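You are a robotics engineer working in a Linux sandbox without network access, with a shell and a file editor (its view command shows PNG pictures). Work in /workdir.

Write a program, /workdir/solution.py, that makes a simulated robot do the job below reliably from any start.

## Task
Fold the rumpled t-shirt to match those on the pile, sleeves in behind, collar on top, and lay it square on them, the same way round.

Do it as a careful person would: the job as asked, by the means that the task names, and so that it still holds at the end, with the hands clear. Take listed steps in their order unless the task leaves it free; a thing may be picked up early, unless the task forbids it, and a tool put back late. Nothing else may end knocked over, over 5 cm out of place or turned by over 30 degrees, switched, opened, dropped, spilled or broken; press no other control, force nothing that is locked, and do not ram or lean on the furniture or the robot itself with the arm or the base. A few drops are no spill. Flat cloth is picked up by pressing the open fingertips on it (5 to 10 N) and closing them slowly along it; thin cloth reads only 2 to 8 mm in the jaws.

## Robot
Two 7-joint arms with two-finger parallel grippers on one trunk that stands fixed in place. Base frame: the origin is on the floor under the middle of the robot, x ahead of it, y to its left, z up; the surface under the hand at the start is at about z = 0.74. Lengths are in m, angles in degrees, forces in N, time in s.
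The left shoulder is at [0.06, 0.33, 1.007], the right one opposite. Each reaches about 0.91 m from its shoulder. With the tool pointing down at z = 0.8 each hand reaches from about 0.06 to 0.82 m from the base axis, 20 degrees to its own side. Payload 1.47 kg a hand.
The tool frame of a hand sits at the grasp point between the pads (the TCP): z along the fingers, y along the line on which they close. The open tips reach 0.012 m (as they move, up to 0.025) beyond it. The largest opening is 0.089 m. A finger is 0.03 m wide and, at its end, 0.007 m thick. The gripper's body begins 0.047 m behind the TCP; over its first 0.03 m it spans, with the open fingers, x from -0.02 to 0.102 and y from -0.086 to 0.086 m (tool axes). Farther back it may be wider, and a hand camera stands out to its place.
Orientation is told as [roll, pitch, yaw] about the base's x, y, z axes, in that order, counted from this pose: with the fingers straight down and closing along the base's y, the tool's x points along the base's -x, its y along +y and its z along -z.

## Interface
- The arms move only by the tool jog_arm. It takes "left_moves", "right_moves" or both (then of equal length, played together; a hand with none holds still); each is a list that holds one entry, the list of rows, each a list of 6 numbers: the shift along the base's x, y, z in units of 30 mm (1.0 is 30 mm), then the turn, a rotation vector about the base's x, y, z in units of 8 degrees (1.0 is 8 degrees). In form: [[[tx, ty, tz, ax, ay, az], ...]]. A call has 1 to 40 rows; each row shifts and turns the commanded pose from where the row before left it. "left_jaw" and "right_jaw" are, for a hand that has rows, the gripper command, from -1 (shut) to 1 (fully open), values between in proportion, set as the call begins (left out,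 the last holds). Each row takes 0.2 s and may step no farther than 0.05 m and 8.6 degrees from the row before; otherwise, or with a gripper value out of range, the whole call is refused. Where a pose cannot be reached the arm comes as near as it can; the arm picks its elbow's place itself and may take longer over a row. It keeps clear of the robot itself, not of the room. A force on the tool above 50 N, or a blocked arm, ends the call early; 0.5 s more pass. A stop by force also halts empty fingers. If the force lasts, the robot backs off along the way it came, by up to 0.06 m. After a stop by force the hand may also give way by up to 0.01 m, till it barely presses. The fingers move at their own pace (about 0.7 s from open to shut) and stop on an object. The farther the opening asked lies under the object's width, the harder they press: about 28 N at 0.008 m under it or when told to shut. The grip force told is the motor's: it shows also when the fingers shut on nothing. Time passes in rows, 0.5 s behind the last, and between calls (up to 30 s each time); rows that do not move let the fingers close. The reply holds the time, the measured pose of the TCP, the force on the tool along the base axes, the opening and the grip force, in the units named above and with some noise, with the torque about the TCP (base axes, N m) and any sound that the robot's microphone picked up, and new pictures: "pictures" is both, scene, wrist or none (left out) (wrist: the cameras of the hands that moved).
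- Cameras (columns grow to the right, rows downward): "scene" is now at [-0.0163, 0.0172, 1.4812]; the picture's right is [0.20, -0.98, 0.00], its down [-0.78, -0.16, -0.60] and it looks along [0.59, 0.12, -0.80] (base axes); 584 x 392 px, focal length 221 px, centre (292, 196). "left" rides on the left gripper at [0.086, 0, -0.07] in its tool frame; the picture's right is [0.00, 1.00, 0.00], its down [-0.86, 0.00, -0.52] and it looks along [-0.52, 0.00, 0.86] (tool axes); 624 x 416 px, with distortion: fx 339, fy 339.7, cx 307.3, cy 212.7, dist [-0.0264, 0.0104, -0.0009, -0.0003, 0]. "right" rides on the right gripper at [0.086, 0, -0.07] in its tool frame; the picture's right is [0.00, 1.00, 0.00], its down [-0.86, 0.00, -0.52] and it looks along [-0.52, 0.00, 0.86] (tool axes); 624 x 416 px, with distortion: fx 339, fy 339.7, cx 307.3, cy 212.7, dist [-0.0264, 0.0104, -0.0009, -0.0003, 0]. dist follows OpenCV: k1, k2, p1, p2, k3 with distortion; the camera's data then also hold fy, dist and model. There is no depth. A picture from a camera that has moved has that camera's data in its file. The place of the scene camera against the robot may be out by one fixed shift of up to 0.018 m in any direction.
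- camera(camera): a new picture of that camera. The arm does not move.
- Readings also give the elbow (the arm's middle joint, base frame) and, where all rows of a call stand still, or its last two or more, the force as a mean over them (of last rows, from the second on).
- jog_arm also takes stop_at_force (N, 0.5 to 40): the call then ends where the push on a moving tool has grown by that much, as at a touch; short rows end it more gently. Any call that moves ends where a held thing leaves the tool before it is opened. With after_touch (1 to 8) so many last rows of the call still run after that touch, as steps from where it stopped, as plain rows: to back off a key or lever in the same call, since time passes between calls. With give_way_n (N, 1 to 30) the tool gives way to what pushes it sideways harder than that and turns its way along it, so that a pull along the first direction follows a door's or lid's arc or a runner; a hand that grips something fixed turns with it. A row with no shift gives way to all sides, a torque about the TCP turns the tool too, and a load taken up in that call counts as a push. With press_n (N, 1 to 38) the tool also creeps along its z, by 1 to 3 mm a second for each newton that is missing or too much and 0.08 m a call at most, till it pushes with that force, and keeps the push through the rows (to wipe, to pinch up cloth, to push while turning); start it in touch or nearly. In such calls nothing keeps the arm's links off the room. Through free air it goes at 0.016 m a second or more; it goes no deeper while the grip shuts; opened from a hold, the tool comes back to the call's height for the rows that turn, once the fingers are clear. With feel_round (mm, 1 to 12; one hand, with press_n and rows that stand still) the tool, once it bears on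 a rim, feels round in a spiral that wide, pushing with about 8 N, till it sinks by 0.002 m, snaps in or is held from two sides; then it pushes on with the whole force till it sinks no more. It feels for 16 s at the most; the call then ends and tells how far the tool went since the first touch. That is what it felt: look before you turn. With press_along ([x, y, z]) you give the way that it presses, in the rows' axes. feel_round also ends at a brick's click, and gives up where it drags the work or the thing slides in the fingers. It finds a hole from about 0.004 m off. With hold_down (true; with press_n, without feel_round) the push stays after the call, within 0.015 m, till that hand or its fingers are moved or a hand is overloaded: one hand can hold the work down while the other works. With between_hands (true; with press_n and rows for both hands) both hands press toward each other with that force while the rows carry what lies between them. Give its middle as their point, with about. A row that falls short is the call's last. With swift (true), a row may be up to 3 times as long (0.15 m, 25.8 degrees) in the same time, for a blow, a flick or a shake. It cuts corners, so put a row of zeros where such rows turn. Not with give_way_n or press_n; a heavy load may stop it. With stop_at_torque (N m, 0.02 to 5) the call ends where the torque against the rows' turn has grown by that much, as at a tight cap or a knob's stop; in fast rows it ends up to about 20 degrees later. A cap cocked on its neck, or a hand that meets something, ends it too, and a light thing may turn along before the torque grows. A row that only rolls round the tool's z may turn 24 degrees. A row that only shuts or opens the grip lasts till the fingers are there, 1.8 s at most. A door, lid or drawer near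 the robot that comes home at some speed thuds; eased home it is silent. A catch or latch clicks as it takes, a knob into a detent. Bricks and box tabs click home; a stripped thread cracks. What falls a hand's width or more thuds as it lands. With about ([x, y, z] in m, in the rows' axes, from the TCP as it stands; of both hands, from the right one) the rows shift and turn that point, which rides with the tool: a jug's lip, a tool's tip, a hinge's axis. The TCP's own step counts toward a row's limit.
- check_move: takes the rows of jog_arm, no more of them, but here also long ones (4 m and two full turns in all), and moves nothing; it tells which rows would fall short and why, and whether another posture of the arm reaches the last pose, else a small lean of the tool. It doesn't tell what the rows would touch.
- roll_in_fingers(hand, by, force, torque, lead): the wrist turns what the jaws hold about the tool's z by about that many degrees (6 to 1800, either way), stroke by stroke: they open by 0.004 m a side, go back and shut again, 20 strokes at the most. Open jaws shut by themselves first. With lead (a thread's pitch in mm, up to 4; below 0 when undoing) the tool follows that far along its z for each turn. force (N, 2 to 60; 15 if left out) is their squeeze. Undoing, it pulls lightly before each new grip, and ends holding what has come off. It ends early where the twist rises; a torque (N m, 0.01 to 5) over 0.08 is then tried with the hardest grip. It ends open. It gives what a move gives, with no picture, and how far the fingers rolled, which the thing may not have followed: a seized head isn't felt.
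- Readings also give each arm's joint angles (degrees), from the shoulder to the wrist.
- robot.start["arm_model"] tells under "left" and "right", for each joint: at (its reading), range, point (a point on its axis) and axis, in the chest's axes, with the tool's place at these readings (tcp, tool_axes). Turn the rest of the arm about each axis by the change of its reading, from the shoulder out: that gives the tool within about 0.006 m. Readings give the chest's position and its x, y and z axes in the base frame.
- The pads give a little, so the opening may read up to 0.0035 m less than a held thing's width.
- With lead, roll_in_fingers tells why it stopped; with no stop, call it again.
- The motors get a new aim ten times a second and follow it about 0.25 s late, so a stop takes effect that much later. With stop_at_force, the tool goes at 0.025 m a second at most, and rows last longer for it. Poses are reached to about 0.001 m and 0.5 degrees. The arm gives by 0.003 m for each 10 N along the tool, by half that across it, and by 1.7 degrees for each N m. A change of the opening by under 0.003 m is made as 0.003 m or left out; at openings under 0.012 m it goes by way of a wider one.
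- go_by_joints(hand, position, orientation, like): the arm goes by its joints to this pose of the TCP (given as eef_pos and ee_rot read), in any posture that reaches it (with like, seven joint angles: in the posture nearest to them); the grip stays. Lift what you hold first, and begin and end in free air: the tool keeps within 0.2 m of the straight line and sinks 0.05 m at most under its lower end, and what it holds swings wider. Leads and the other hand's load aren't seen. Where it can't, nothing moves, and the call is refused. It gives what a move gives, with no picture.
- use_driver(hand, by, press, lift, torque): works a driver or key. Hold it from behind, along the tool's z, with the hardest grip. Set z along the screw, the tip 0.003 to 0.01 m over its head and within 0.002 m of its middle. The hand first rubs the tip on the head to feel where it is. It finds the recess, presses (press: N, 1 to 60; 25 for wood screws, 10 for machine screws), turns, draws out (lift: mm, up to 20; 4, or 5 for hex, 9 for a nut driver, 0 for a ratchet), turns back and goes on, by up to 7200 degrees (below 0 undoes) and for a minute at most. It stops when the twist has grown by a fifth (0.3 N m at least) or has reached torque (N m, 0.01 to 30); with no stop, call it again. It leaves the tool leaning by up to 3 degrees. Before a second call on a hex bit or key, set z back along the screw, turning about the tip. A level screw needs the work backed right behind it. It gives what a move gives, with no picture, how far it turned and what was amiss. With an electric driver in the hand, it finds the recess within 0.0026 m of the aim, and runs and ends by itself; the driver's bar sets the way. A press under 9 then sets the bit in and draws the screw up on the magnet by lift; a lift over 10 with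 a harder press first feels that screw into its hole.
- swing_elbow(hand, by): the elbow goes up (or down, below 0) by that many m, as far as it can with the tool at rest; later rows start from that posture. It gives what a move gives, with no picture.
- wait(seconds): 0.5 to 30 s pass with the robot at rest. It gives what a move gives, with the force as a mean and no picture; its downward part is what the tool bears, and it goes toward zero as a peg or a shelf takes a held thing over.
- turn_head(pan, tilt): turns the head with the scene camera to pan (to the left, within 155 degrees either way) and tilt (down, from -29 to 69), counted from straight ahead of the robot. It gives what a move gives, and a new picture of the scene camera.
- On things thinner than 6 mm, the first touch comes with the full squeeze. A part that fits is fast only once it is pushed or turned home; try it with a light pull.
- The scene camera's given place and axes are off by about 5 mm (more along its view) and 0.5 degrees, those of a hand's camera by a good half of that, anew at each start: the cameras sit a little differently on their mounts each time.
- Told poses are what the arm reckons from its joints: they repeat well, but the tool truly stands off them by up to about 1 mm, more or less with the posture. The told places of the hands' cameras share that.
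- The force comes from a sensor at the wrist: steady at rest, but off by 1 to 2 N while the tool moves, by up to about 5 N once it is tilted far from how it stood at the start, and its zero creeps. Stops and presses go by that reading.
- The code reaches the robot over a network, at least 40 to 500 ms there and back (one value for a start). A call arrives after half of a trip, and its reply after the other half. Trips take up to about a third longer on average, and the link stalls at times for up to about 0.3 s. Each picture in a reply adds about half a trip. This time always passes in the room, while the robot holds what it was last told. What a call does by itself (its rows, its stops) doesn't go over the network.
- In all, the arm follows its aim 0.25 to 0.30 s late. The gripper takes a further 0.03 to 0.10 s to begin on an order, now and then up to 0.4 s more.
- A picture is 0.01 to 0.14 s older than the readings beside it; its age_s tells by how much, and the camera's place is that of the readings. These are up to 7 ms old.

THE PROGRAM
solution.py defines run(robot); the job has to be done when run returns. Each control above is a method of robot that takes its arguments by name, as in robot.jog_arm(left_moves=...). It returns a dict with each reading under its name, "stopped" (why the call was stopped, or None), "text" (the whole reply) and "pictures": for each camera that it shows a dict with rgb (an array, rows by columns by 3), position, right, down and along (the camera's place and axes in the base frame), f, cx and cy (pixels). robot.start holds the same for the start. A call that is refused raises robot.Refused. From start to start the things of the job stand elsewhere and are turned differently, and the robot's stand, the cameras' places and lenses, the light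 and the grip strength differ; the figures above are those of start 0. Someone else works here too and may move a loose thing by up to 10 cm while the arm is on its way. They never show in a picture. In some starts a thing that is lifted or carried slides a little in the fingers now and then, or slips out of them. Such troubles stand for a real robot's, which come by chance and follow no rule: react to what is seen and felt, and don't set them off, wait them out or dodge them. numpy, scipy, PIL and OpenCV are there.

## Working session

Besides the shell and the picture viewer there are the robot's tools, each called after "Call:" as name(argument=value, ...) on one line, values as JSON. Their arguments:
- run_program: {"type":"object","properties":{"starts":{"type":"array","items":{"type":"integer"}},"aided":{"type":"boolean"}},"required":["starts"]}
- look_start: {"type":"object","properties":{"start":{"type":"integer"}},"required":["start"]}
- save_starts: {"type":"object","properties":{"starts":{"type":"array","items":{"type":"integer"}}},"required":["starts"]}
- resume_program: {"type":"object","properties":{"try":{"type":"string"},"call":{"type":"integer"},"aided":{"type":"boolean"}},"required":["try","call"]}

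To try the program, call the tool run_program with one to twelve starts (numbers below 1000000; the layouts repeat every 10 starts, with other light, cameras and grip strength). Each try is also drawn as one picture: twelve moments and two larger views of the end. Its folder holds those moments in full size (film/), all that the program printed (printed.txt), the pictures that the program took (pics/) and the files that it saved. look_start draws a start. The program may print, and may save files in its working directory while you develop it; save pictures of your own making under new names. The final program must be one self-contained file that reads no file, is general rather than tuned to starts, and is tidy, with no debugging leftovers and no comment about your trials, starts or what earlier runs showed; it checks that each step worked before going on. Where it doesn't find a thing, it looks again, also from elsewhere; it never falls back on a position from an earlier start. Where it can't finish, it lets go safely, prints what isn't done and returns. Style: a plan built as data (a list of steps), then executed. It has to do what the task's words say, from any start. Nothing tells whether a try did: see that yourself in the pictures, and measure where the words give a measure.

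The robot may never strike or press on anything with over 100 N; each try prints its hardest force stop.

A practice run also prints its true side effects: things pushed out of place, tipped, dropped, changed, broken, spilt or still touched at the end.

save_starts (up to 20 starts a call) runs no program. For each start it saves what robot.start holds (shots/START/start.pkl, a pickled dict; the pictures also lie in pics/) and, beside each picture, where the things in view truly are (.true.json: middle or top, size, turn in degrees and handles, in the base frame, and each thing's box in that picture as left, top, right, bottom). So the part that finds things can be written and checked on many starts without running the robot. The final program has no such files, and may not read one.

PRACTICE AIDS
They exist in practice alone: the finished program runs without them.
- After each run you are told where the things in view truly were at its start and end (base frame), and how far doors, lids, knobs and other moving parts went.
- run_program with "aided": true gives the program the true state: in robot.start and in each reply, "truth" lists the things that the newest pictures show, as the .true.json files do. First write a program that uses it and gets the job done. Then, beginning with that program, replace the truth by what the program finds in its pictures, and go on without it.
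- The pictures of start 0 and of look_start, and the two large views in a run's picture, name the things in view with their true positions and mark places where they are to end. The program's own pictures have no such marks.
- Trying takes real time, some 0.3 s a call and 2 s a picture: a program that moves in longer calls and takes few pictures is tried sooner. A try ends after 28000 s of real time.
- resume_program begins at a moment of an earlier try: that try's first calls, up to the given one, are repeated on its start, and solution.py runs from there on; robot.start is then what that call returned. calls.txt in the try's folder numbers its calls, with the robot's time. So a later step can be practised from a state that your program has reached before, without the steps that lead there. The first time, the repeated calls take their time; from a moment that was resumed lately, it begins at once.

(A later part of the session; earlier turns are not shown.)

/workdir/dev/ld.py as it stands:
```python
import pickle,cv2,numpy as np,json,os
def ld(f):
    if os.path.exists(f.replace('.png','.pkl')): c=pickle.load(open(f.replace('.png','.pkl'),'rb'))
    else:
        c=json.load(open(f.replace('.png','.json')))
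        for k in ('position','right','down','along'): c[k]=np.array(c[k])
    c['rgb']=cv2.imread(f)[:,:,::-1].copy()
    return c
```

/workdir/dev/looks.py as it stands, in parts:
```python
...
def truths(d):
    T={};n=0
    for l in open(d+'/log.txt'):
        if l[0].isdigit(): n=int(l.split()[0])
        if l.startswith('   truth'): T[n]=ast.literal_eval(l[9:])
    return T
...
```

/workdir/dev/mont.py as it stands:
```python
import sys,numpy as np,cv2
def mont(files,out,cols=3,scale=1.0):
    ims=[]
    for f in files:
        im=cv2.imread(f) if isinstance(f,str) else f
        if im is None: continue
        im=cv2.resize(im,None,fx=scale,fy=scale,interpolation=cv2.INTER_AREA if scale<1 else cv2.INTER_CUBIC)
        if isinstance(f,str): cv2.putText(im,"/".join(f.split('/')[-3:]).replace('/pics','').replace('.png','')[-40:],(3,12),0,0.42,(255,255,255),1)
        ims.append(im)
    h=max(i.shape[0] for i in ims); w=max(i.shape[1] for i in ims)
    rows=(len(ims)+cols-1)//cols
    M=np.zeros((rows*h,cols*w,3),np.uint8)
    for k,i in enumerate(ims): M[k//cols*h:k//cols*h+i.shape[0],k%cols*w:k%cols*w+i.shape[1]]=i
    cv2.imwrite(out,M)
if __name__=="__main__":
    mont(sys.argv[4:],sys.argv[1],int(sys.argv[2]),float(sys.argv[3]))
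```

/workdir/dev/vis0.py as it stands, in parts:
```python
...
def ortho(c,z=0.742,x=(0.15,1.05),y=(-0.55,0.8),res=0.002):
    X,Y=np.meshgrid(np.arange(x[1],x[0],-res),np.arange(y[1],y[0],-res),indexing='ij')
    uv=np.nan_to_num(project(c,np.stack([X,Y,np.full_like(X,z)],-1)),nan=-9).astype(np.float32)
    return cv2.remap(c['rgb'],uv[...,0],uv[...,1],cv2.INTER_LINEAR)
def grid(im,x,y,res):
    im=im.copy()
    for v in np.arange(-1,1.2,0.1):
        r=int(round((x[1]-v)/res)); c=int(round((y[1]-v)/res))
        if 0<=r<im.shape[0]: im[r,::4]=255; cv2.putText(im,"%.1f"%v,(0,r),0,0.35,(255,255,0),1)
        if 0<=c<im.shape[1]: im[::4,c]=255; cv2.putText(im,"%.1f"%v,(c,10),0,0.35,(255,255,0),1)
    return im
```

View /tmp/m.png

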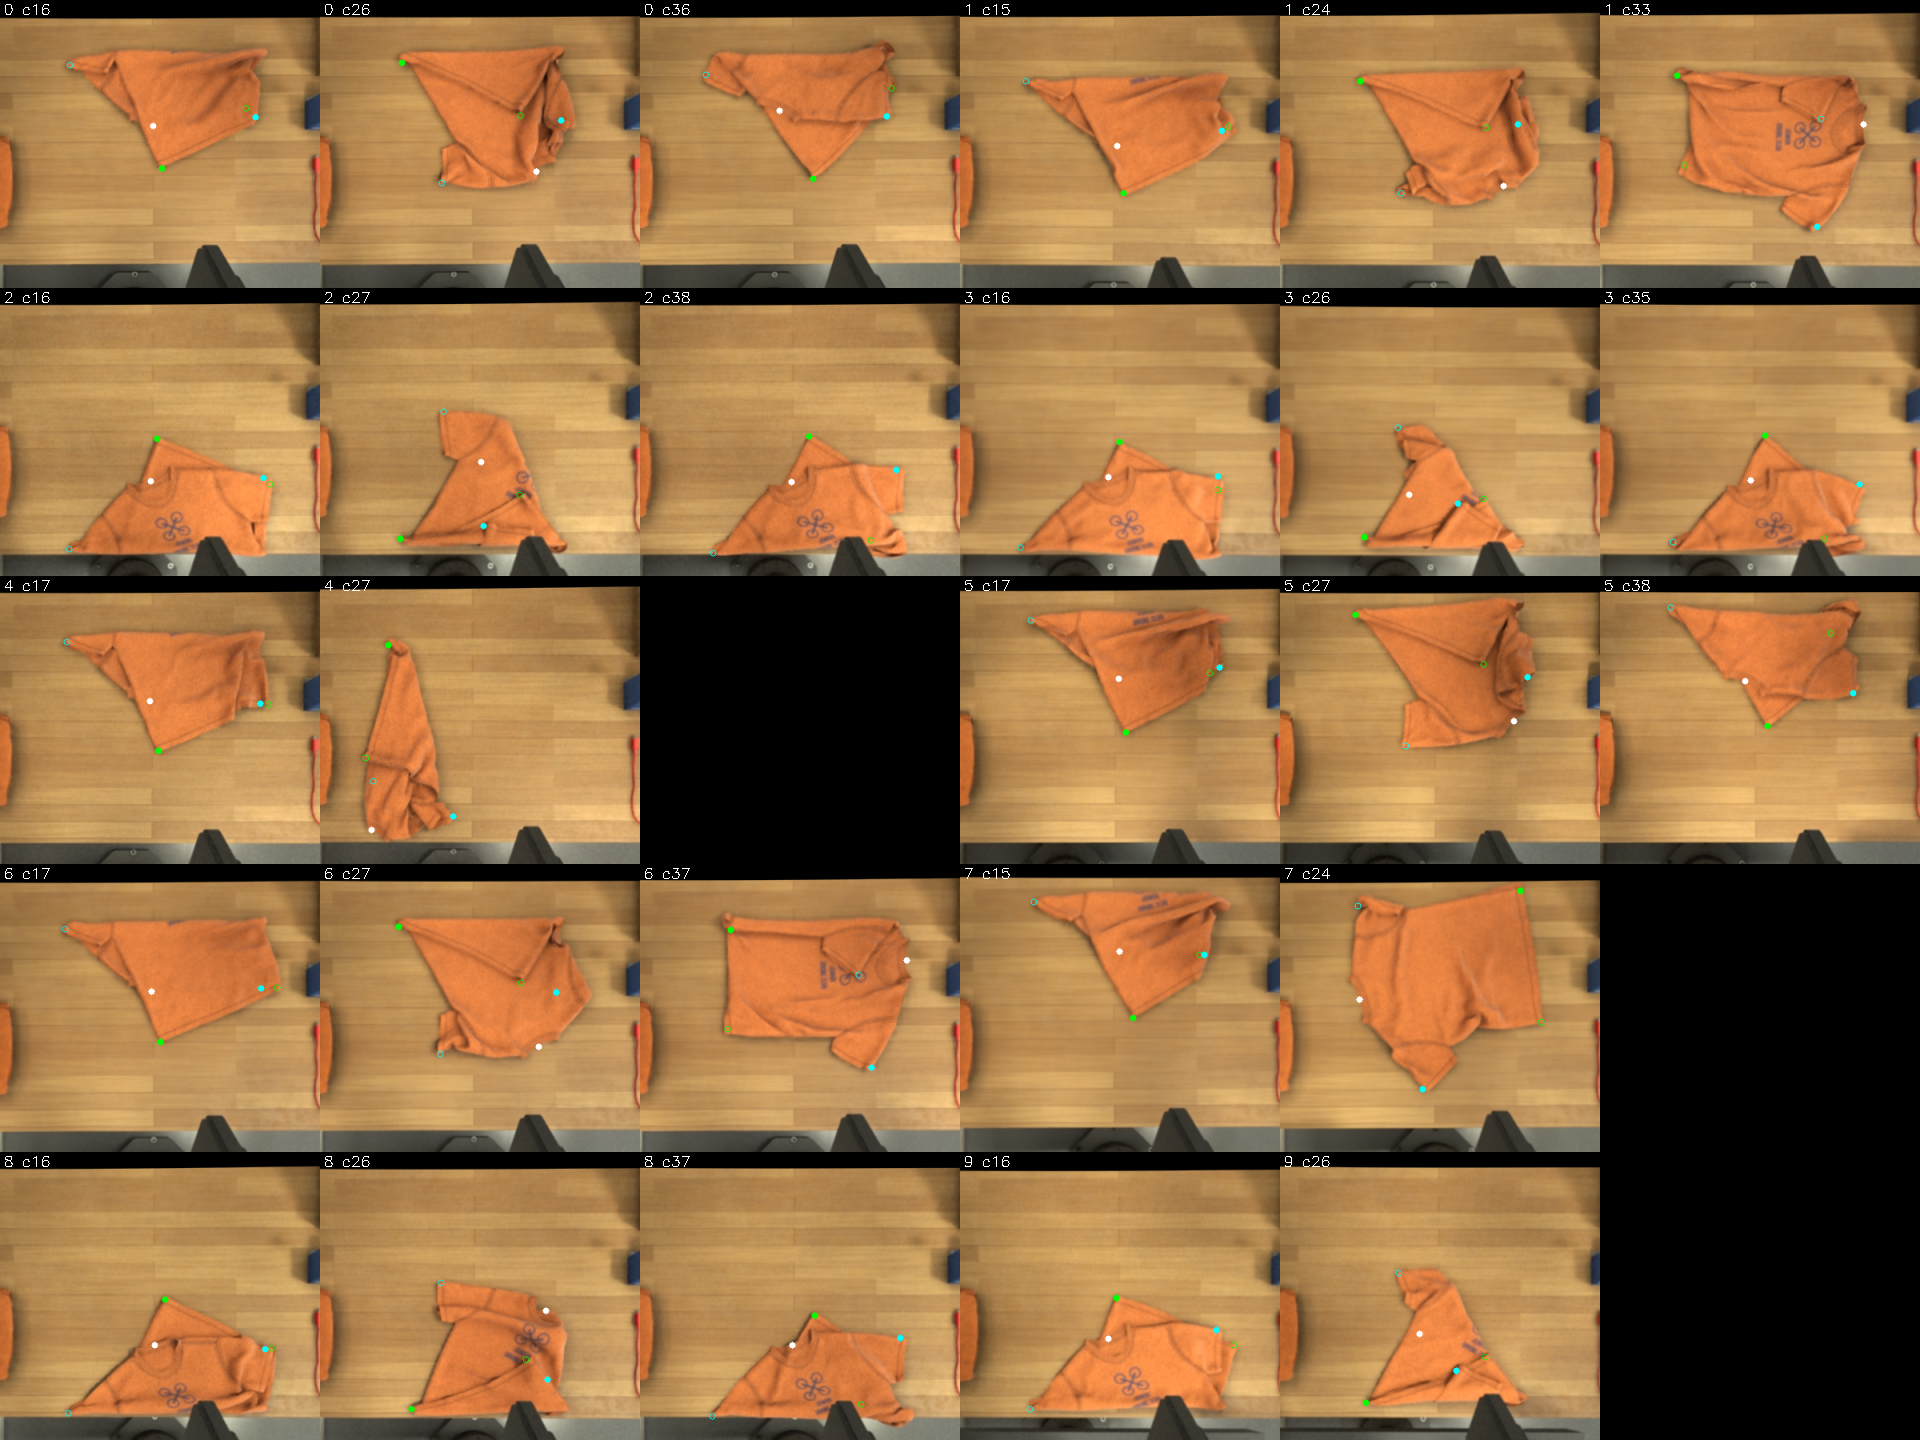

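```bash
cd /workdir/dev; python3 - <<'EOF'
from vis0 import *
from ld import ld
from looks import truths
out=[]
for d,n,x,y in (('../runs/006_start7',24,(0.35,0.95),(-0.18,0.42)),('../runs/006_start1',33,(0.4,1.0),(-0.18,0.42)),('../runs/006_start2',16,(0.15,0.75),(-0.3,0.3))):
    c=ld(f'{d}/c{n:03d}_left.png'); out.append(grid(ortho(c,0.745,x,y,0.001),x,y,0.001)[:600,:600]); print(truths(d)[n])
cv2.imwrite('/tmp/m.png',np.hstack(out)[:,:,::-1])
EOF
grep -v truth ../runs/006_start7/log.txt | sed 's/ E\[[^|]*//g' | cut -c1-250 | sed -n 8,22p
```

```text
{'centre': [0.679, 0.144, 0.745], 'corners': [[0.398, 0.186, 0.747], [0.56, -0.11, 0.751], [0.904, -0.057, 0.753], [0.866, 0.346, 0.761]], 'top_z': 0.775, 'own_corners': [[0.893, -0.058, 0.751], [0.565, -0.111, 0.742], [0.398, 0.186, 0.747], [0.856, 0.347, 0.765]], 'lies_open': 0.9, 'neck': [0.622, 0.343, 0.742]}
{'centre': [0.729, 0.106, 0.746], 'corners': [[0.5, -0.007, 0.745], [0.852, -0.089, 0.756], [0.881, 0.347, 0.761], [0.629, 0.347, 0.742]], 'top_z': 0.777, 'own_corners': [[0.871, 0.351, 0.77], [0.648, 0.334, 0.742], [0.494, 0.002, 0.744], [0.764, -0.009, 0.748]], 'lies_open': 0.75, 'neck': [0.75, -0.114, 0.745]}
{'centre': [0.348, -0.024, 0.747], 'corners': [[0.255, -0.217, 0.759], [0.437, -0.23, 0.748], [0.54, 0.045, 0.742], [0.264, 0.266, 0.752]], 'top_z': 0.768, 'own_corners': [[0.54, 0.045, 0.742], [0.425, -0.236, 0.745], [0.442, -0.22, 0.748], [0.264, 0.266, 0.752]], 'lies_open': 0.52, 'neck': [0.434, 0.062, 0.747]}
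5 turn_head t 9.4 real 1.7 stop None |l [0.3598, 0.2002, 1.2998] [-0.2, 37.9, 179.7] F[-0.4, 0.4, 0.2] o0.0887 g0.1|r [0.3597, -0.1402, 1.2997] [0.4, 38.0, -179.7] F[0.3, 0.0, 0.4] o0.0887 g0.0
variant 1 0
6 jog_arm t 10.7 real 1.9 stop None |l [0.3544, 0.3099, 1.3002] [0.2, 38.0, -179.7] F[-1.0, 0.6, 0.8] o0.0887 g0.2|r [0.3538, -0.0292, 1.3003] [-0.2, 37.9, 180.0] F[0.1, 0.6, 0.1] o0.0887 g0.1
area 0.033752
spread [0.57746922 0.36051996] [0.55209202 0.13189029] {'left': array([  0.57746922,   0.36051996,   0.76331961, 263.66626766,
         0.        ,   0.        ]), 'right': array([5.52092016e-01, 1.31890286e-01, 7.63319607e-01, 2.63666268e+02,
       0.00000000e+00, 0.00000000e+00])}
7 jog_arm t 14.2 real 2.3 stop None |l [0.5776, 0.3601, 0.9039] [-0.2, 0.2, -96.5] F[-0.3, 0.1, 0.2] o0.0447 g0.0|r [0.553, 0.1309, 0.9034] [-0.1, 0.3, -96.5] F[0.0, -0.1, -0.1] o0.0452 g0.1
8 jog_arm t 16.2 real 19.8 stop None |l [0.5776, 0.3618, 0.7736] [0.2, -0.2, -96.5] F[-0.2, 0.1, 0.1] o0.0447 g0.1|r [0.5517, 0.133, 0.7742] [0.1, 0.0, -96.4] F[-0.1, -0.2, 0.3] o0.0452 g0.2
9 jog_arm t 17.4 real 17.1 stop None |l [0.578, 0.3614, 0.7663] [0.1, -0.2, -96.5] F[-0.7, -0.2, 1.9] o0.0447 g0.0|r [0.5519, 0.1328, 0.7669] [0.1, 0.0, -96.5] F[0.0, -0.3, 2.5] o0.0455 g0.3
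10 jog_arm t 19.8 real 50.0 stop None |l [0.5778, 0.3617, 0.7669] [-0.1, -0.1, -96.0] F[-2.7, 0.1, 5.8] o0.0035 g24.1|r [0.5508, 0.1342, 0.7683] [0.0, 0.2, -96.3] F[-2.0, 0.2, 6.1] o0.0064 g15.9
11 jog_arm t 23.0 real 76.0 stop None |l [0.3603, 0.2543, 1.2368] [0.1, -0.1, -90.3] F[0.0, 0.0, -0.3] o0.0035 g24.4|r [0.3606, 0.023, 1.2349] [0.0, -0.6, -90.1] F[-0.1, -0.1, -0.5] o0.0052 g28.2
12 jog_arm t 28.7 real 96.9 stop stopped in row 3 (right hand): the force on the tool changed by as much as was asked; the commanded pose now lies on the row's line, as far along as the tool got |l [0.3596, 0.3701, 1.2382] [0.1, 0.1, -89.8] F[-0.1, -
span 0.4500001839826473
13 jog_arm t 32.8 real 85.3 stop None |l [0.8392, 0.3645, 0.7793] [20.8, 1.0, -90.2] F[-0.4, -1.7, 0.5] o0.0035 g23.9|r [0.8407, -0.0849, 0.7813] [29.0, 8.5, -87.9] F[-0.1, 1.3, 0.4] o0.0049 g28.3
```

View /tmp/m.png

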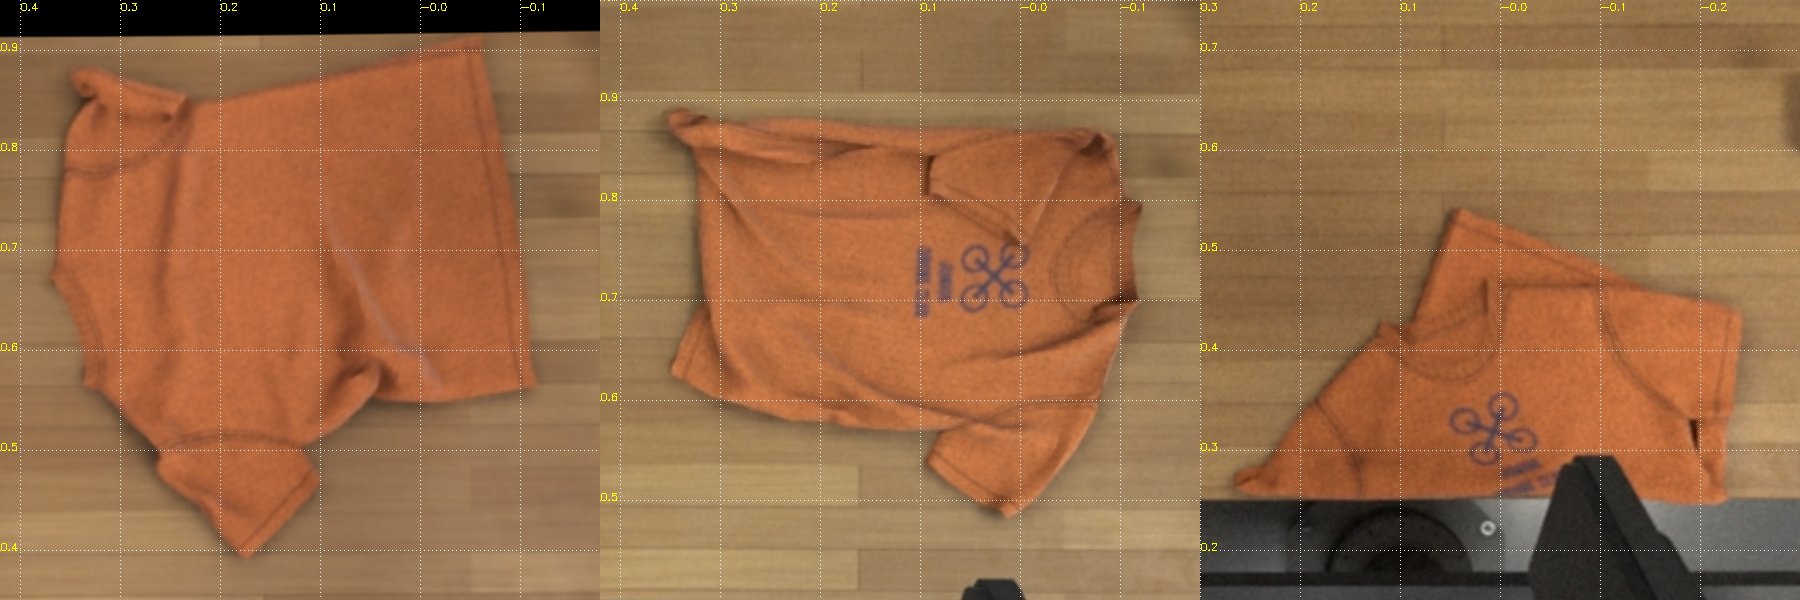

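```bash
cd /workdir/runs; grep -E '^[0-9]+ ' 006_start13/log.txt | sed 's/|r .*//; s/F\[.*E\[/E[/; s/real.*|l//' | cut -c1-200 | tail -12; grep -E '^[0-9]+ ' 006_start9/log.txt | sed 's/|r .*//; s/F\[.*E\[/E[/; s/real.*|l//' | cut -c1-200 | tail -9;  grep -E '^[0-9]+ ' 006_start4/log.txt | sed 's/ E\[[^|]*//g; s/real.*|l//' | cut -c1-220 | tail -10; python3 ../dev/mont.py /tmp/m.png 4 0.7 $(ls 006_start7/c0{12,13,21,22}_scene.png 006_start2/c0{12,13,14}_scene.png 006_start4/c023_scene.png 2>/dev/null)
```

```text
5 turn_head t 10.9  [0.36, 0.2002, 1.3] [0.1, 37.9, -179.8] E[-0.114, 0.3321, 1.2479] J[5.0, -45.6, 14.2, 111.7, -1.2, 76.6, 18.5] 
6 jog_arm t 12.6  [0.3096, 0.1117, 1.2995] [0.0, 38.1, 179.8] E[-0.119, 0.3212, 1.244] J[4.5, -46.0, 26.0, 107.0, 1.1, 81.3, 29.0] 
7 go_by_joints t 14.6  [0.3098, 0.1119, 1.3] [0.0, 38.1, 179.8] E[-0.135, 0.2561, 1.219] J[-13.6, -53.2, 29.7, 106.4, 15.3, 83.5, 16.9] 
8 jog_arm t 17.5  [0.5108, 0.1396, 0.9029] [-0.4, -0.3, -81.1] E[0.1, 0.1569, 1.2461] J[-85.9, -33.9, 98.6, 116.1, 38.2, 64.3, 94.3] 
9 jog_arm t 19.1  [0.51, 0.141, 0.7736] [0.1, 0.3, -81.3] E[0.135, 0.1179, 1.2019] J[-97.5, -44.0, 116.7, 120.5, 53.0, 50.6, 85.9] 
10 jog_arm t 20.6  [0.5101, 0.1409, 0.7662] [0.1, 0.2, -81.3] E[0.138, 0.1161, 1.1979] J[-98.2, -44.6, 117.7, 120.5, 54.0, 49.9, 85.4] 
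11 jog_arm t 23.3  [0.5098, 0.1399, 0.7669] [0.1, 0.1, -81.5] E[0.1371, 0.116, 1.198] J[-98.1, -44.6, 117.6, 120.4, 54.0, 50.0, 85.3] 
12 jog_arm t 25.8  [0.5495, 0.0615, 1.2375] [10.7, -5.6, -90.1] E[0.1689, 0.1991, 1.251] J[-112.5, -31.2, 104.3, 49.7, 37.8, 105.4, 103.1] 
13 jog_arm t 32.2  [0.5502, 0.1845, 1.2387] [6.4, -2.9, -90.6] E[0.1679, 0.2281, 1.265] J[-116.2, -26.7, 99.7, 56.0, 32.7, 109.6, 89.4] 
14 jog_arm t 38.1  [0.2788, 0.179, 0.7806] [-0.1, 0.4, -89.7] E[0.0869, 0.418, 1.2899] J[-100.7, 22.1, 126.1, 167.8, -36.6, 31.3, 150.4] 
15 jog_arm t 40.2  [0.2808, 0.1891, 0.8368] [0.1, 0.0, -90.1] E[0.048, 0.491, 1.2572] J[-107.6, 39.3, 134.1, 166.1, -36.6, 49.8, 149.3] 
16 jog_arm t 42.8  [0.2837, 0.1907, 0.8441] [1.3, 1.2, -91.9] E[0.038, 0.4841, 1.2611] J[-110.8, 38.6, 139.3, 165.8, -34.4, 50.3, 146.8] 
27 jog_arm t 72.7  [0.5586, -0.0796, 0.9035] [0.0, -0.2, -144.8] E[0.1799, 0.1142, 1.1732] J[-109.3, -49.5, 128.1, 71.5, 38.2, 76.4, 55.7] 
28 jog_arm t 74.9  [0.5595, -0.079, 0.7735] [0.0, -0.2, -144.7] E[0.1871, 0.0902, 1.128] J[-109.8, -58.8, 132.9, 77.6, 45.0, 62.9, 51.8] 
29 jog_arm t 76.3  [0.5596, -0.0801, 0.766] [0.0, -0.2, -144.7] E[0.1879, 0.088, 1.1241] J[-109.9, -59.6, 133.2, 77.3, 45.5, 62.4, 51.8] 
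30 jog_arm t 78.3  [0.5598, -0.0795, 0.7669] [-0.1, 0.1, -144.7] E[0.1879, 0.088, 1.1241] J[-109.7, -59.7, 132.9, 77.4, 45.3, 62.5, 51.9] 
31 jog_arm t 82.0  [0.5501, 0.0886, 1.2362] [10.7, -5.4, -90.4] E[0.156, 0.2069, 1.26] J[-109.0, -28.0, 102.7, 55.7, 34.0, 103.0, 100.2] 
32 jog_arm t 85.3  [0.5494, 0.1406, 1.2374] [8.0, -3.6, -90.2] E[0.1619, 0.219, 1.263] J[-112.6, -26.9, 101.6, 55.9, 32.6, 106.9, 95.0] 
33 jog_arm t 90.5  [0.2501, 0.1348, 0.7803] [0.5, -0.2, -90.1] E[0.0981, 0.3979, 1.2941] J[-91.9, 19.6, 129.3, 167.6, -33.0, 28.7, 158.6] 
34 jog_arm t 93.1  [0.2498, 0.1417, 0.8098] [0.0, 0.3, -90.3] E[0.0761, 0.435, 1.2849] J[-100.2, 27.6, 138.6, 167.1, -29.9, 38.4, 155.8] 
35 jog_arm t 95.0  [0.2489, 0.1401, 0.8194] [0.9, 0.8, -92.7] E[0.065, 0.4381, 1.285] J[-103.9, 28.7, 144.4, 167.0, -27.6, 40.2, 152.9] 
18 jog_arm t 47.5  [0.604, 0.0366, 0.9023] [-0.3, -0.1, 137.6] F[0.4, 0.1, 0.5] o0.0452 g0.1|r [0.8557, -0.199, 0.9009] [0.1, 44.9, 147.5] F[-1.3, 0.3, -0.3] o0.0449 g0.2
19 jog_arm t 49.6  [0.6045, 0.0359, 0.7741] [0.3, 0.2, 137.1] F[0.0, -0.2, -0.1] o0.0452 g0.0|r [0.8559, -0.1947, 0.7754] [0.1, 44.9, 147.5] F[-1.9, 0.6, -0.3] o0.0449 g0.1
20 jog_arm t 50.9  [0.6047, 0.0357, 0.767] [0.3, 0.3, 137.1] F[0.1, -0.2, 1.3] o0.0452 g0.1|r [0.8561, -0.1942, 0.7671] [0.1, 44.9, 147.5] F[-1.9, 0.9, 0.0] o0.0449 g0.0
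21 jog_arm t 56.9  [0.6056, 0.0359, 0.7679] [-0.1, 0.8, 137.3] F[0.3, -0.6, 5.8] o0.0052 g5.5|r [0.8556, -0.1945, 0.7679] [-0.1, 45.3, 147.5] F[-3.5, -0.1, 5.6] o0.0052 g5.4
22 jog_arm t 60.6  [0.3766, 0.2156, 1.2351] [0.1, -0.5, 89.8] F[0.3, 0.2, -0.3] o0.0048 g4.2|r [0.3788, -0.1357, 1.2339] [0.2, -0.1, 90.0] F[0.0, 0.3, -0.4] o0.0048 g4.6
23 jog_arm t 63.2  [0.3771, 0.2546, 1.2358] [0.1, -0.5, 89.8] F[0.4, -0.3, -0.5] o0.0048 g3.3|r [0.3785, -0.1748, 1.2355] [0.0, -0.2, 90.0] F[0.1, -0.3, -0.3] o0.0 g18.6
24 jog_arm t 66.7  [0.3779, 0.2489, 1.2601] [0.1, 0.0, 90.3] F[0.0, -0.1, -0.4] o0.0048 g3.3|r [0.3773, -0.1685, 1.2593] [0.1, 0.0, 89.9] F[-0.1, -0.2, -0.2] o0.0 g19.2
25 jog_arm t 71.0  [0.8398, 0.2485, 0.7798] [-20.8, 2.0, 89.6] F[-0.5, 0.2, 0.1] o0.0048 g4.5|r [0.8396, -0.1686, 0.7806] [-23.5, -4.6, 91.0] F[-1.2, 0.0, 0.6] o0.0 g18.9
26 jog_arm t 72.8  [0.8394, 0.2691, 0.8979] [-20.7, 1.6, 89.4] F[0.4, 0.3, -1.7] o0.0601 g0.0|r [0.84, -0.1888, 0.8976] [-23.5, -4.5, 90.9] F[-0.1, -0.4, -0.4] o0.0601 g0.0
27 jog_arm t 75.9  [0.4081, 0.2096, 1.3021] [0.0, 38.3, -179.6] F[0.1, 0.5, 0.1] o0.0888 g0.1|r [0.4077, -0.1296, 1.3023] [-0.1, 38.2, -179.7] F[-1.3, 0.0, 0.6] o0.0888 g0.0
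```

View /tmp/m.png

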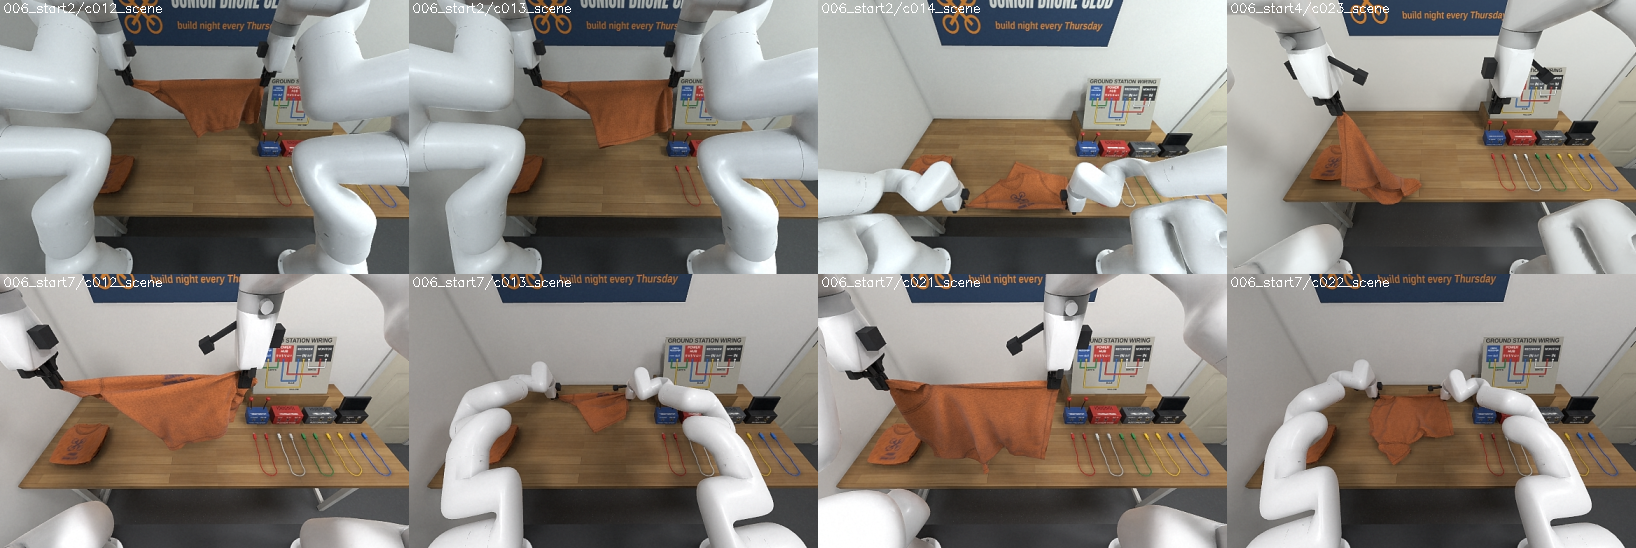

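```bash
cd /workdir; ls; ls dev; cat dev/a_core.py
```

```text
dev
pics
runs
shots
solution.py
start0
a_core.py
dbg.py
kin.py
ld.py
lib0.py
looks.py
mont.py
p1.py
p2.py
p3.py
p4.py
segtest.py
vis0.py
import math

import cv2
import numpy as np
from scipy import ndimage
from scipy.spatial.transform import Rotation

HANDS = ("left", "right")
SIDE = {"left": 1, "right": -1}
TABLE = 0.74                # height of the table top
JAW_SPAN = 0.089
TOOL_DOWN = np.diag([-1.0, 1.0, -1.0])
WRIST_BACK, WRIST_ASIDE = 0.247, 0.076   # where the wrist's middle lies from the TCP
ARM_SPAN = 0.632            # shoulder to wrist, a little short of a straight arm
RES = 0.002                 # cell of the table map
MAP_X, MAP_Y = 1.1, 0.9     # its far left corner
MAP_SHAPE = (500, 750)


class Trouble(Exception):
    """A step did not work out."""


# ---------------------------------------------------------------- geometry

def unit(v):
    return np.asarray(v, float) / max(np.linalg.norm(v), 1e-9)


def heading(v):
    return math.degrees(math.atan2(v[1], v[0]))


def toward(degrees):
    return np.array([math.cos(math.radians(degrees)), math.sin(math.radians(degrees))])


def pose(xy, z, yaw, lean=(0, 0)):
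    """A hand's pose: place, turn about the fingers, and the way and angle by which they lean."""
    return np.array([xy[0], xy[1], z, yaw, lean[0], lean[1]], float)


def rotation(p):
    return Rotation.from_rotvec([p[5], -p[4], 0], degrees=True) * Rotation.from_euler("z", p[3], degrees=True)


def jaw(width):
    return float(np.clip(2 * width / JAW_SPAN - 1, -1, 1))


class Arm:
    """Kinematics of one arm, to tell what it reaches and where its elbow will go."""

    def __init__(self, hand, start):
        model, chest = start["arm_model"][hand], np.array(start["chest position"])
        self.hand = hand
        self.at = np.radians(model["at"])
        self.points = np.array(model["point"]) + chest
        self.axes = np.array([unit(a) for a in model["axis"]])
        self.tcp = np.array(model["tcp"]) + chest
        self.tool = np.array(model["tool_axes"]).T
        self.range = np.radians(model["range"])
        self.shoulder = self.points[0]

    def forward(self, q):
        turn, shift, points, axes = np.eye(3), np.zeros(3), [], []
        for point, axis, angle in zip(self.points, self.axes, q - self.at):
            points.append(turn @ point + shift)
            axes.append(turn @ axis)
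            step = cv2.Rodrigues(axes[-1] * angle)[0]
            turn, shift = step @ turn, step @ (shift - points[-1]) + points[-1]
        return turn @ self.tcp + shift, turn @ self.tool, np.array(points), np.array(axes)

    def follow(self, q, p, elbow_y=None, rounds=3):
        """The joints that reach pose p from q by the least change, or with the elbow drawn to elbow_y."""
        want = rotation(p).as_matrix() @ TOOL_DOWN
        for _ in range(rounds):
            tcp, tool, points, axes = self.forward(q)
            error = np.r_[p[:3] - tcp, cv2.Rodrigues(want @ tool.T)[0].ravel()]
            jac = np.r_[np.cross(axes, tcp - points).T, axes.T]
            inverse = jac.T @ np.linalg.inv(jac @ jac.T + 1e-4 * np.eye(6))
            step = inverse @ error
            if elbow_y is not None:
                pull = np.cross(axes, points[3] - points)[:, 1] * (np.arange(7) < 3)
                step += (np.eye(7) - inverse @ jac) @ pull * 25 * (elbow_y - points[3, 1])
            q = q + step * min(1, 0.3 / max(np.abs(step).max(), 1e-9))
        return q

    def posture(self, p, elbow_y):
        bearing = math.radians(heading(p[:2] - self.shoulder[:2]))
        side = SIDE[self.hand]
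        q = np.array([-side * bearing, -0.4, 0, 1.9, 0, 1.3, side * (math.radians(p[3] - 180) - bearing)])
        return self.follow(self.follow(q, p, rounds=15), p, elbow_y, rounds=60)

    def reaches(self, p):
        fingers = rotation(p).apply([0, 0, -1.0])
        wrist = p[:3] - WRIST_BACK * fingers - self.shoulder
        along = wrist @ fingers
        return math.hypot(along, np.linalg.norm(wrist - along * fingers) - WRIST_ASIDE) < ARM_SPAN

    def leaning(self, xy, z, yaw, least=0):
        """The pose at that place, leaning outward no more than the reach demands."""
        out = unit(np.asarray(xy) - self.shoulder[:2])
        for angle in range(least, 76, 3):
            p = pose(xy, z, yaw, out * angle)
            if self.reaches(p):
                break
        return p

    def yaw_for(self, closing, near=180):
        """The yaw nearest to `near` at which the fingers close along that heading."""
        return near + (closing - 90 - near + 90) % 180 - 90

    def pinch_pose(self, xy, closing, near=180, width=0.045):
        """Pose with both fingertips level on the table at xy, closing about along that heading, or None."""
        out = np.asarray(xy) - self.shoulder[:2]
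        options = [(abs(off) + angle * 0.7, off, angle) for off in range(-80, 81, 10) for angle in range(0, 46, 5)]
        for _, off, angle in sorted(options):
            yaw = self.yaw_for(closing + off, near)
            way = toward(yaw) * np.sign(toward(yaw) @ out)
            sin, cos = math.sin(math.radians(angle)), math.cos(math.radians(angle))
            tip = 0.025 - 0.013 * (width / JAW_SPAN) ** 3
            p = pose(xy - way * (0.02 * sin - 0.008 * (angle > 0) * cos), TABLE + tip * cos + 0.009 * sin, yaw, way * angle)
            if self.reaches(p) and self.reaches(p + [0, 0, 0.06, 0, 0, 0]):
                return p
        return None


# ---------------------------------------------------------------- seeing

def to_cell(xy):
    xy = np.asarray(xy, float)
    return np.stack([(MAP_Y - xy[..., 1]) / RES, (MAP_X - xy[..., 0]) / RES], -1)


def to_place(cell):
    cell = np.asarray(cell, float)
    return np.stack([MAP_X - cell[..., 1] * RES, MAP_Y - cell[..., 0] * RES], -1)


GRID = to_place(np.dstack(np.meshgrid(np.arange(MAP_SHAPE[1]), np.arange(MAP_SHAPE[0]))))


def project(camera, points):
    d = points - camera["position"]
    depth = np.maximum(d @ camera["along"], 1e-3)
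    x, y = np.clip(d @ camera["right"] / depth, -3, 3), np.clip(d @ camera["down"] / depth, -3, 3)
    k1, k2, p1, p2, k3 = camera.get("dist", np.zeros(5))
    r = x * x + y * y
    grow = 1 + r * (k1 + r * (k2 + r * k3))
    x, y = x * grow + 2 * p1 * x * y + p2 * (r + 2 * x * x), y * grow + p1 * (r + 2 * y * y) + 2 * p2 * x * y
    return (camera["f"] * x + camera["cx"]).astype(np.float32), (camera.get("fy", camera["f"]) * y + camera["cy"]).astype(np.float32)


def disc(radius):
    n = 2 * int(round(radius / RES)) + 1
    return cv2.getStructuringElement(cv2.MORPH_ELLIPSE, (n, n))


def grown(mask, by):
    return (cv2.dilate if by > 0 else cv2.erode)(mask.astype(np.uint8), disc(abs(by))) > 0


def blobs(mask, least):
    """The connected parts of a mask that have at least that area, largest first."""
    labels, count = ndimage.label(mask)
    sizes = np.bincount(labels.ravel())[1:] * RES ** 2
    return [labels == i + 1 for i in np.argsort(-sizes) if sizes[i] >= least]


def area(mask):
    return mask.sum() * RES ** 2


def outline(mask):
    contours = cv2.findContours(mask.astype(np.uint8), cv2.RETR_EXTERNAL, cv2.CHAIN_APPROX_NONE)[0]
    return to_place(max(contours, key=len)[:, 0])


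class View:
    """One picture, mapped on the level plane at height z and sorted into wood, cloth and print."""

    def __init__(self, camera, z=TABLE + 0.005):
        self.camera = camera
        picture = cv2.GaussianBlur(camera["rgb"], (0, 0), 0.7).astype(np.float32) + 1
        r, g, b = np.moveaxis(picture, 2, 0)
        hue = (g - b) / np.maximum(r - b, 1)
        warm = (r > 1.1 * g) & (g > 1.25 * b) & (g > 35)
        wooden = warm & (hue > np.percentile(hue[warm], 85) - 0.1) if warm.sum() > 500 else np.ones_like(warm)
        picture *= np.array([165, 125, 75], np.float32) / np.median(picture[wooden], 0)
        u, v = project(camera, np.dstack([GRID, np.full(MAP_SHAPE, z)]))
        self.rgb = cv2.remap(picture, u, v, cv2.INTER_LINEAR)
        r, g, b = np.moveaxis(self.rgb, 2, 0)
        self.seen = r > 0
        self.hue = (g - b) / np.maximum(r - b, 1)
        vivid = (r - b > 0.3 * r) & (r > 45)
        self.wood = vivid & (self.hue >= 0.45) & (self.hue < 0.72)
        orange = vivid & (self.hue < 0.45) & (self.hue > 0.2)
        orange = grown(grown(orange, -0.004), 0.006) & orange
        blue = self.seen & (g - b < 0.22 * (r - b) + 2) & (r < 1.75 * g) & (r > 0.95 * g) & (g > 30) & (r > 1.1 * g)
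        self.cloth = ndimage.binary_fill_holes(orange | (blue & grown(grown(orange, 0.016), -0.016))) & ~grown(grown(self.wood, -0.004), 0.004)
        self.print = self.cloth & (g - b < 0.22 * (r - b) + 2) & (g > 30)


class Bench:
    """The table's front edge, the wall, the pile and the free room beside it."""

    def __init__(self, views):
        wood = np.any([grown(grown(v.wood | v.cloth, -0.008), 0.008) for v in views], 0)
        top = blobs(wood, 0.2)
        cloths = blobs(views[0].cloth, 0.012)
        if not top or not cloths:
            raise Trouble("the table with the shirts is not in view")
        top = top[0]
        self.pile_mask = max(cloths, key=lambda m: area(m) / cv2.contourArea(cv2.convexHull(outline(m).astype(np.float32))) + 20 * area(m & views[0].print))
        pile = GRID[self.pile_mask]
        self.pile_at = pile.mean(0)
        self.left = pile[:, 1].min()
        columns = top[:, (GRID[0, :, 1] < self.left) & (GRID[0, :, 1] > self.left - 0.6)]
        self.front = np.median([GRID[c, 0, 0].min() for c in columns.T if c.any()])
        rows = top[np.abs(GRID[:, 0, 0] - self.pile_at[0]) < 0.1]
        self.wall = np.median([GRID[0, r, 1].max() for r in rows if r.any()])
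        strip = (GRID[..., 0] > self.front + 0.04) & (GRID[..., 0] < self.front + 0.45) & (GRID[..., 1] < self.left - 0.05)
        clutter = strip & np.all([~grown(v.wood | grown(v.cloth, 0.01), 0.002) for v in views], 0)
        self.right = max([GRID[m][:, 1].max() for m in blobs(clutter, 2e-4)], default=self.left - 0.75)
        self.middle = (self.left + self.right) / 2


# ---------------------------------------------------------------- moving

class Hands:
    """Both arms: paths, looks and pinches."""

    def __init__(self, robot):
        self.robot = robot
        self.now = robot.start
        self.arm = {h: Arm(h, robot.start) for h in HANDS}

    def call(self, name, **arguments):
        try:
            reply = getattr(self.robot, name)(**arguments)
        except self.robot.Refused as refusal:
            raise Trouble(f"{name} was refused: {refusal}") from None
        self.now = {**self.now, **reply}
        return reply

    def pose(self, hand):
        turn = Rotation.from_euler("xyz", self.now[hand + "_ee_rot"], degrees=True)
        fingers = turn.apply([0, 0, -1.0])
        lean = unit(fingers[:2]) * math.degrees(math.acos(np.clip(-fingers[2], -1, 1)))
        yaw = (rotation(pose((0, 0), 0, 0, lean)).inv() * turn).as_rotvec(degrees=True)[2]
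        place, joints = self.now[hand + "_eef_pos"], self.now[hand + "_joint angles"]
        rough = 180 + heading(np.array(place[:2]) - self.arm[hand].shoulder[:2]) + SIDE[hand] * joints[6]
        return pose(place, place[2], rough + (yaw - rough + 180) % 360 - 180, lean)

    def opening(self, hand):
        return self.now[hand + "_opening"]

    def move(self, paths, jaws=None, speed=0.24, rest=0, **options):
        """Play each hand's list of poses together; speed is in m/s."""
        swift = speed > 0.25
        stride, twist = speed * 0.2, min(speed / 0.25, 3) * 8.3 if swift else 8.3
        steps = {h: [self.pose(h)] for h in paths}
        for goals in zip(*paths.values()):
            legs = {h: goal - steps[h][-1] for h, goal in zip(paths, goals)}
            count = max(1, *(math.ceil(max(np.linalg.norm(d[:3]) / stride, (abs(d[3]) * 1.05 + np.linalg.norm(d[4:])) / twist) - 0.01) for d in legs.values()))
            for h, d in legs.items():
                steps[h] += [steps[h][-1] + d * (i + 1) / count for i in range(count)]
        rows = {h: [[*((b - a)[:3] / 0.03).tolist(), *((rotation(b) * rotation(a).inv()).as_rotvec(degrees=True) / 8).tolist()]
                    for a, b in zip(s, s[1:])] + [[0.0] * 6] * rest for h, s in steps.items()}
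        total = len(next(iter(rows.values())))
        pictures = options.pop("pictures", "none")
        if swift:
            options["swift"] = True
        for first in range(0, total, 40):
            reply = self.call("jog_arm", **{h + "_moves": [r[first:first + 40]] for h, r in rows.items()},
                              **{h + "_jaw": jaw(w) for h, w in (jaws or {}).items()},
                              pictures=pictures if first + 40 >= total else "none", **options)
            if reply["stopped"]:
                break
        return reply

    def stay(self, hands, rows, jaws=None, **options):
        return self.call("jog_arm", **{h + "_moves": [[[0.0] * 6] * rows] for h in hands},
                         **{h + "_jaw": jaw(w) for h, w in (jaws or {}).items()}, **options)

    def go_by_joints(self, hand, p, elbow_y):
        like = np.degrees(self.arm[hand].posture(p, elbow_y))
        return self.call("go_by_joints", hand=hand, position=p[:3].tolist(),
                         orientation=rotation(p).as_euler("xyz", degrees=True).tolist(), like=like.tolist())

    def pinch(self, poses, width=0.045, clear=0.1, force=6):
        """Press the open fingertips on the cloth and close them along it; tells which hands hold some."""
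        up = np.array([0, 0, 1.0, 0, 0, 0])
        self.move({h: [p + up * (clear + 0.04) if self.arm[h].reaches(p + up * (clear + 0.04)) else p + up * 0.06] for h, p in poses.items()}, {h: width for h in poses}, speed=0.5)
        self.move({h: [p + up * 0.05, p + up * 0.01] for h, p in poses.items()})
        self.stay(poses, 3, press_n=force, press_along=[0, 0, -1])
        self.stay(poses, 3, {h: 0 for h in poses}, press_n=force, press_along=[0, 0, -1])
        return [h for h in poses if self.opening(h) > 0.0008]
```

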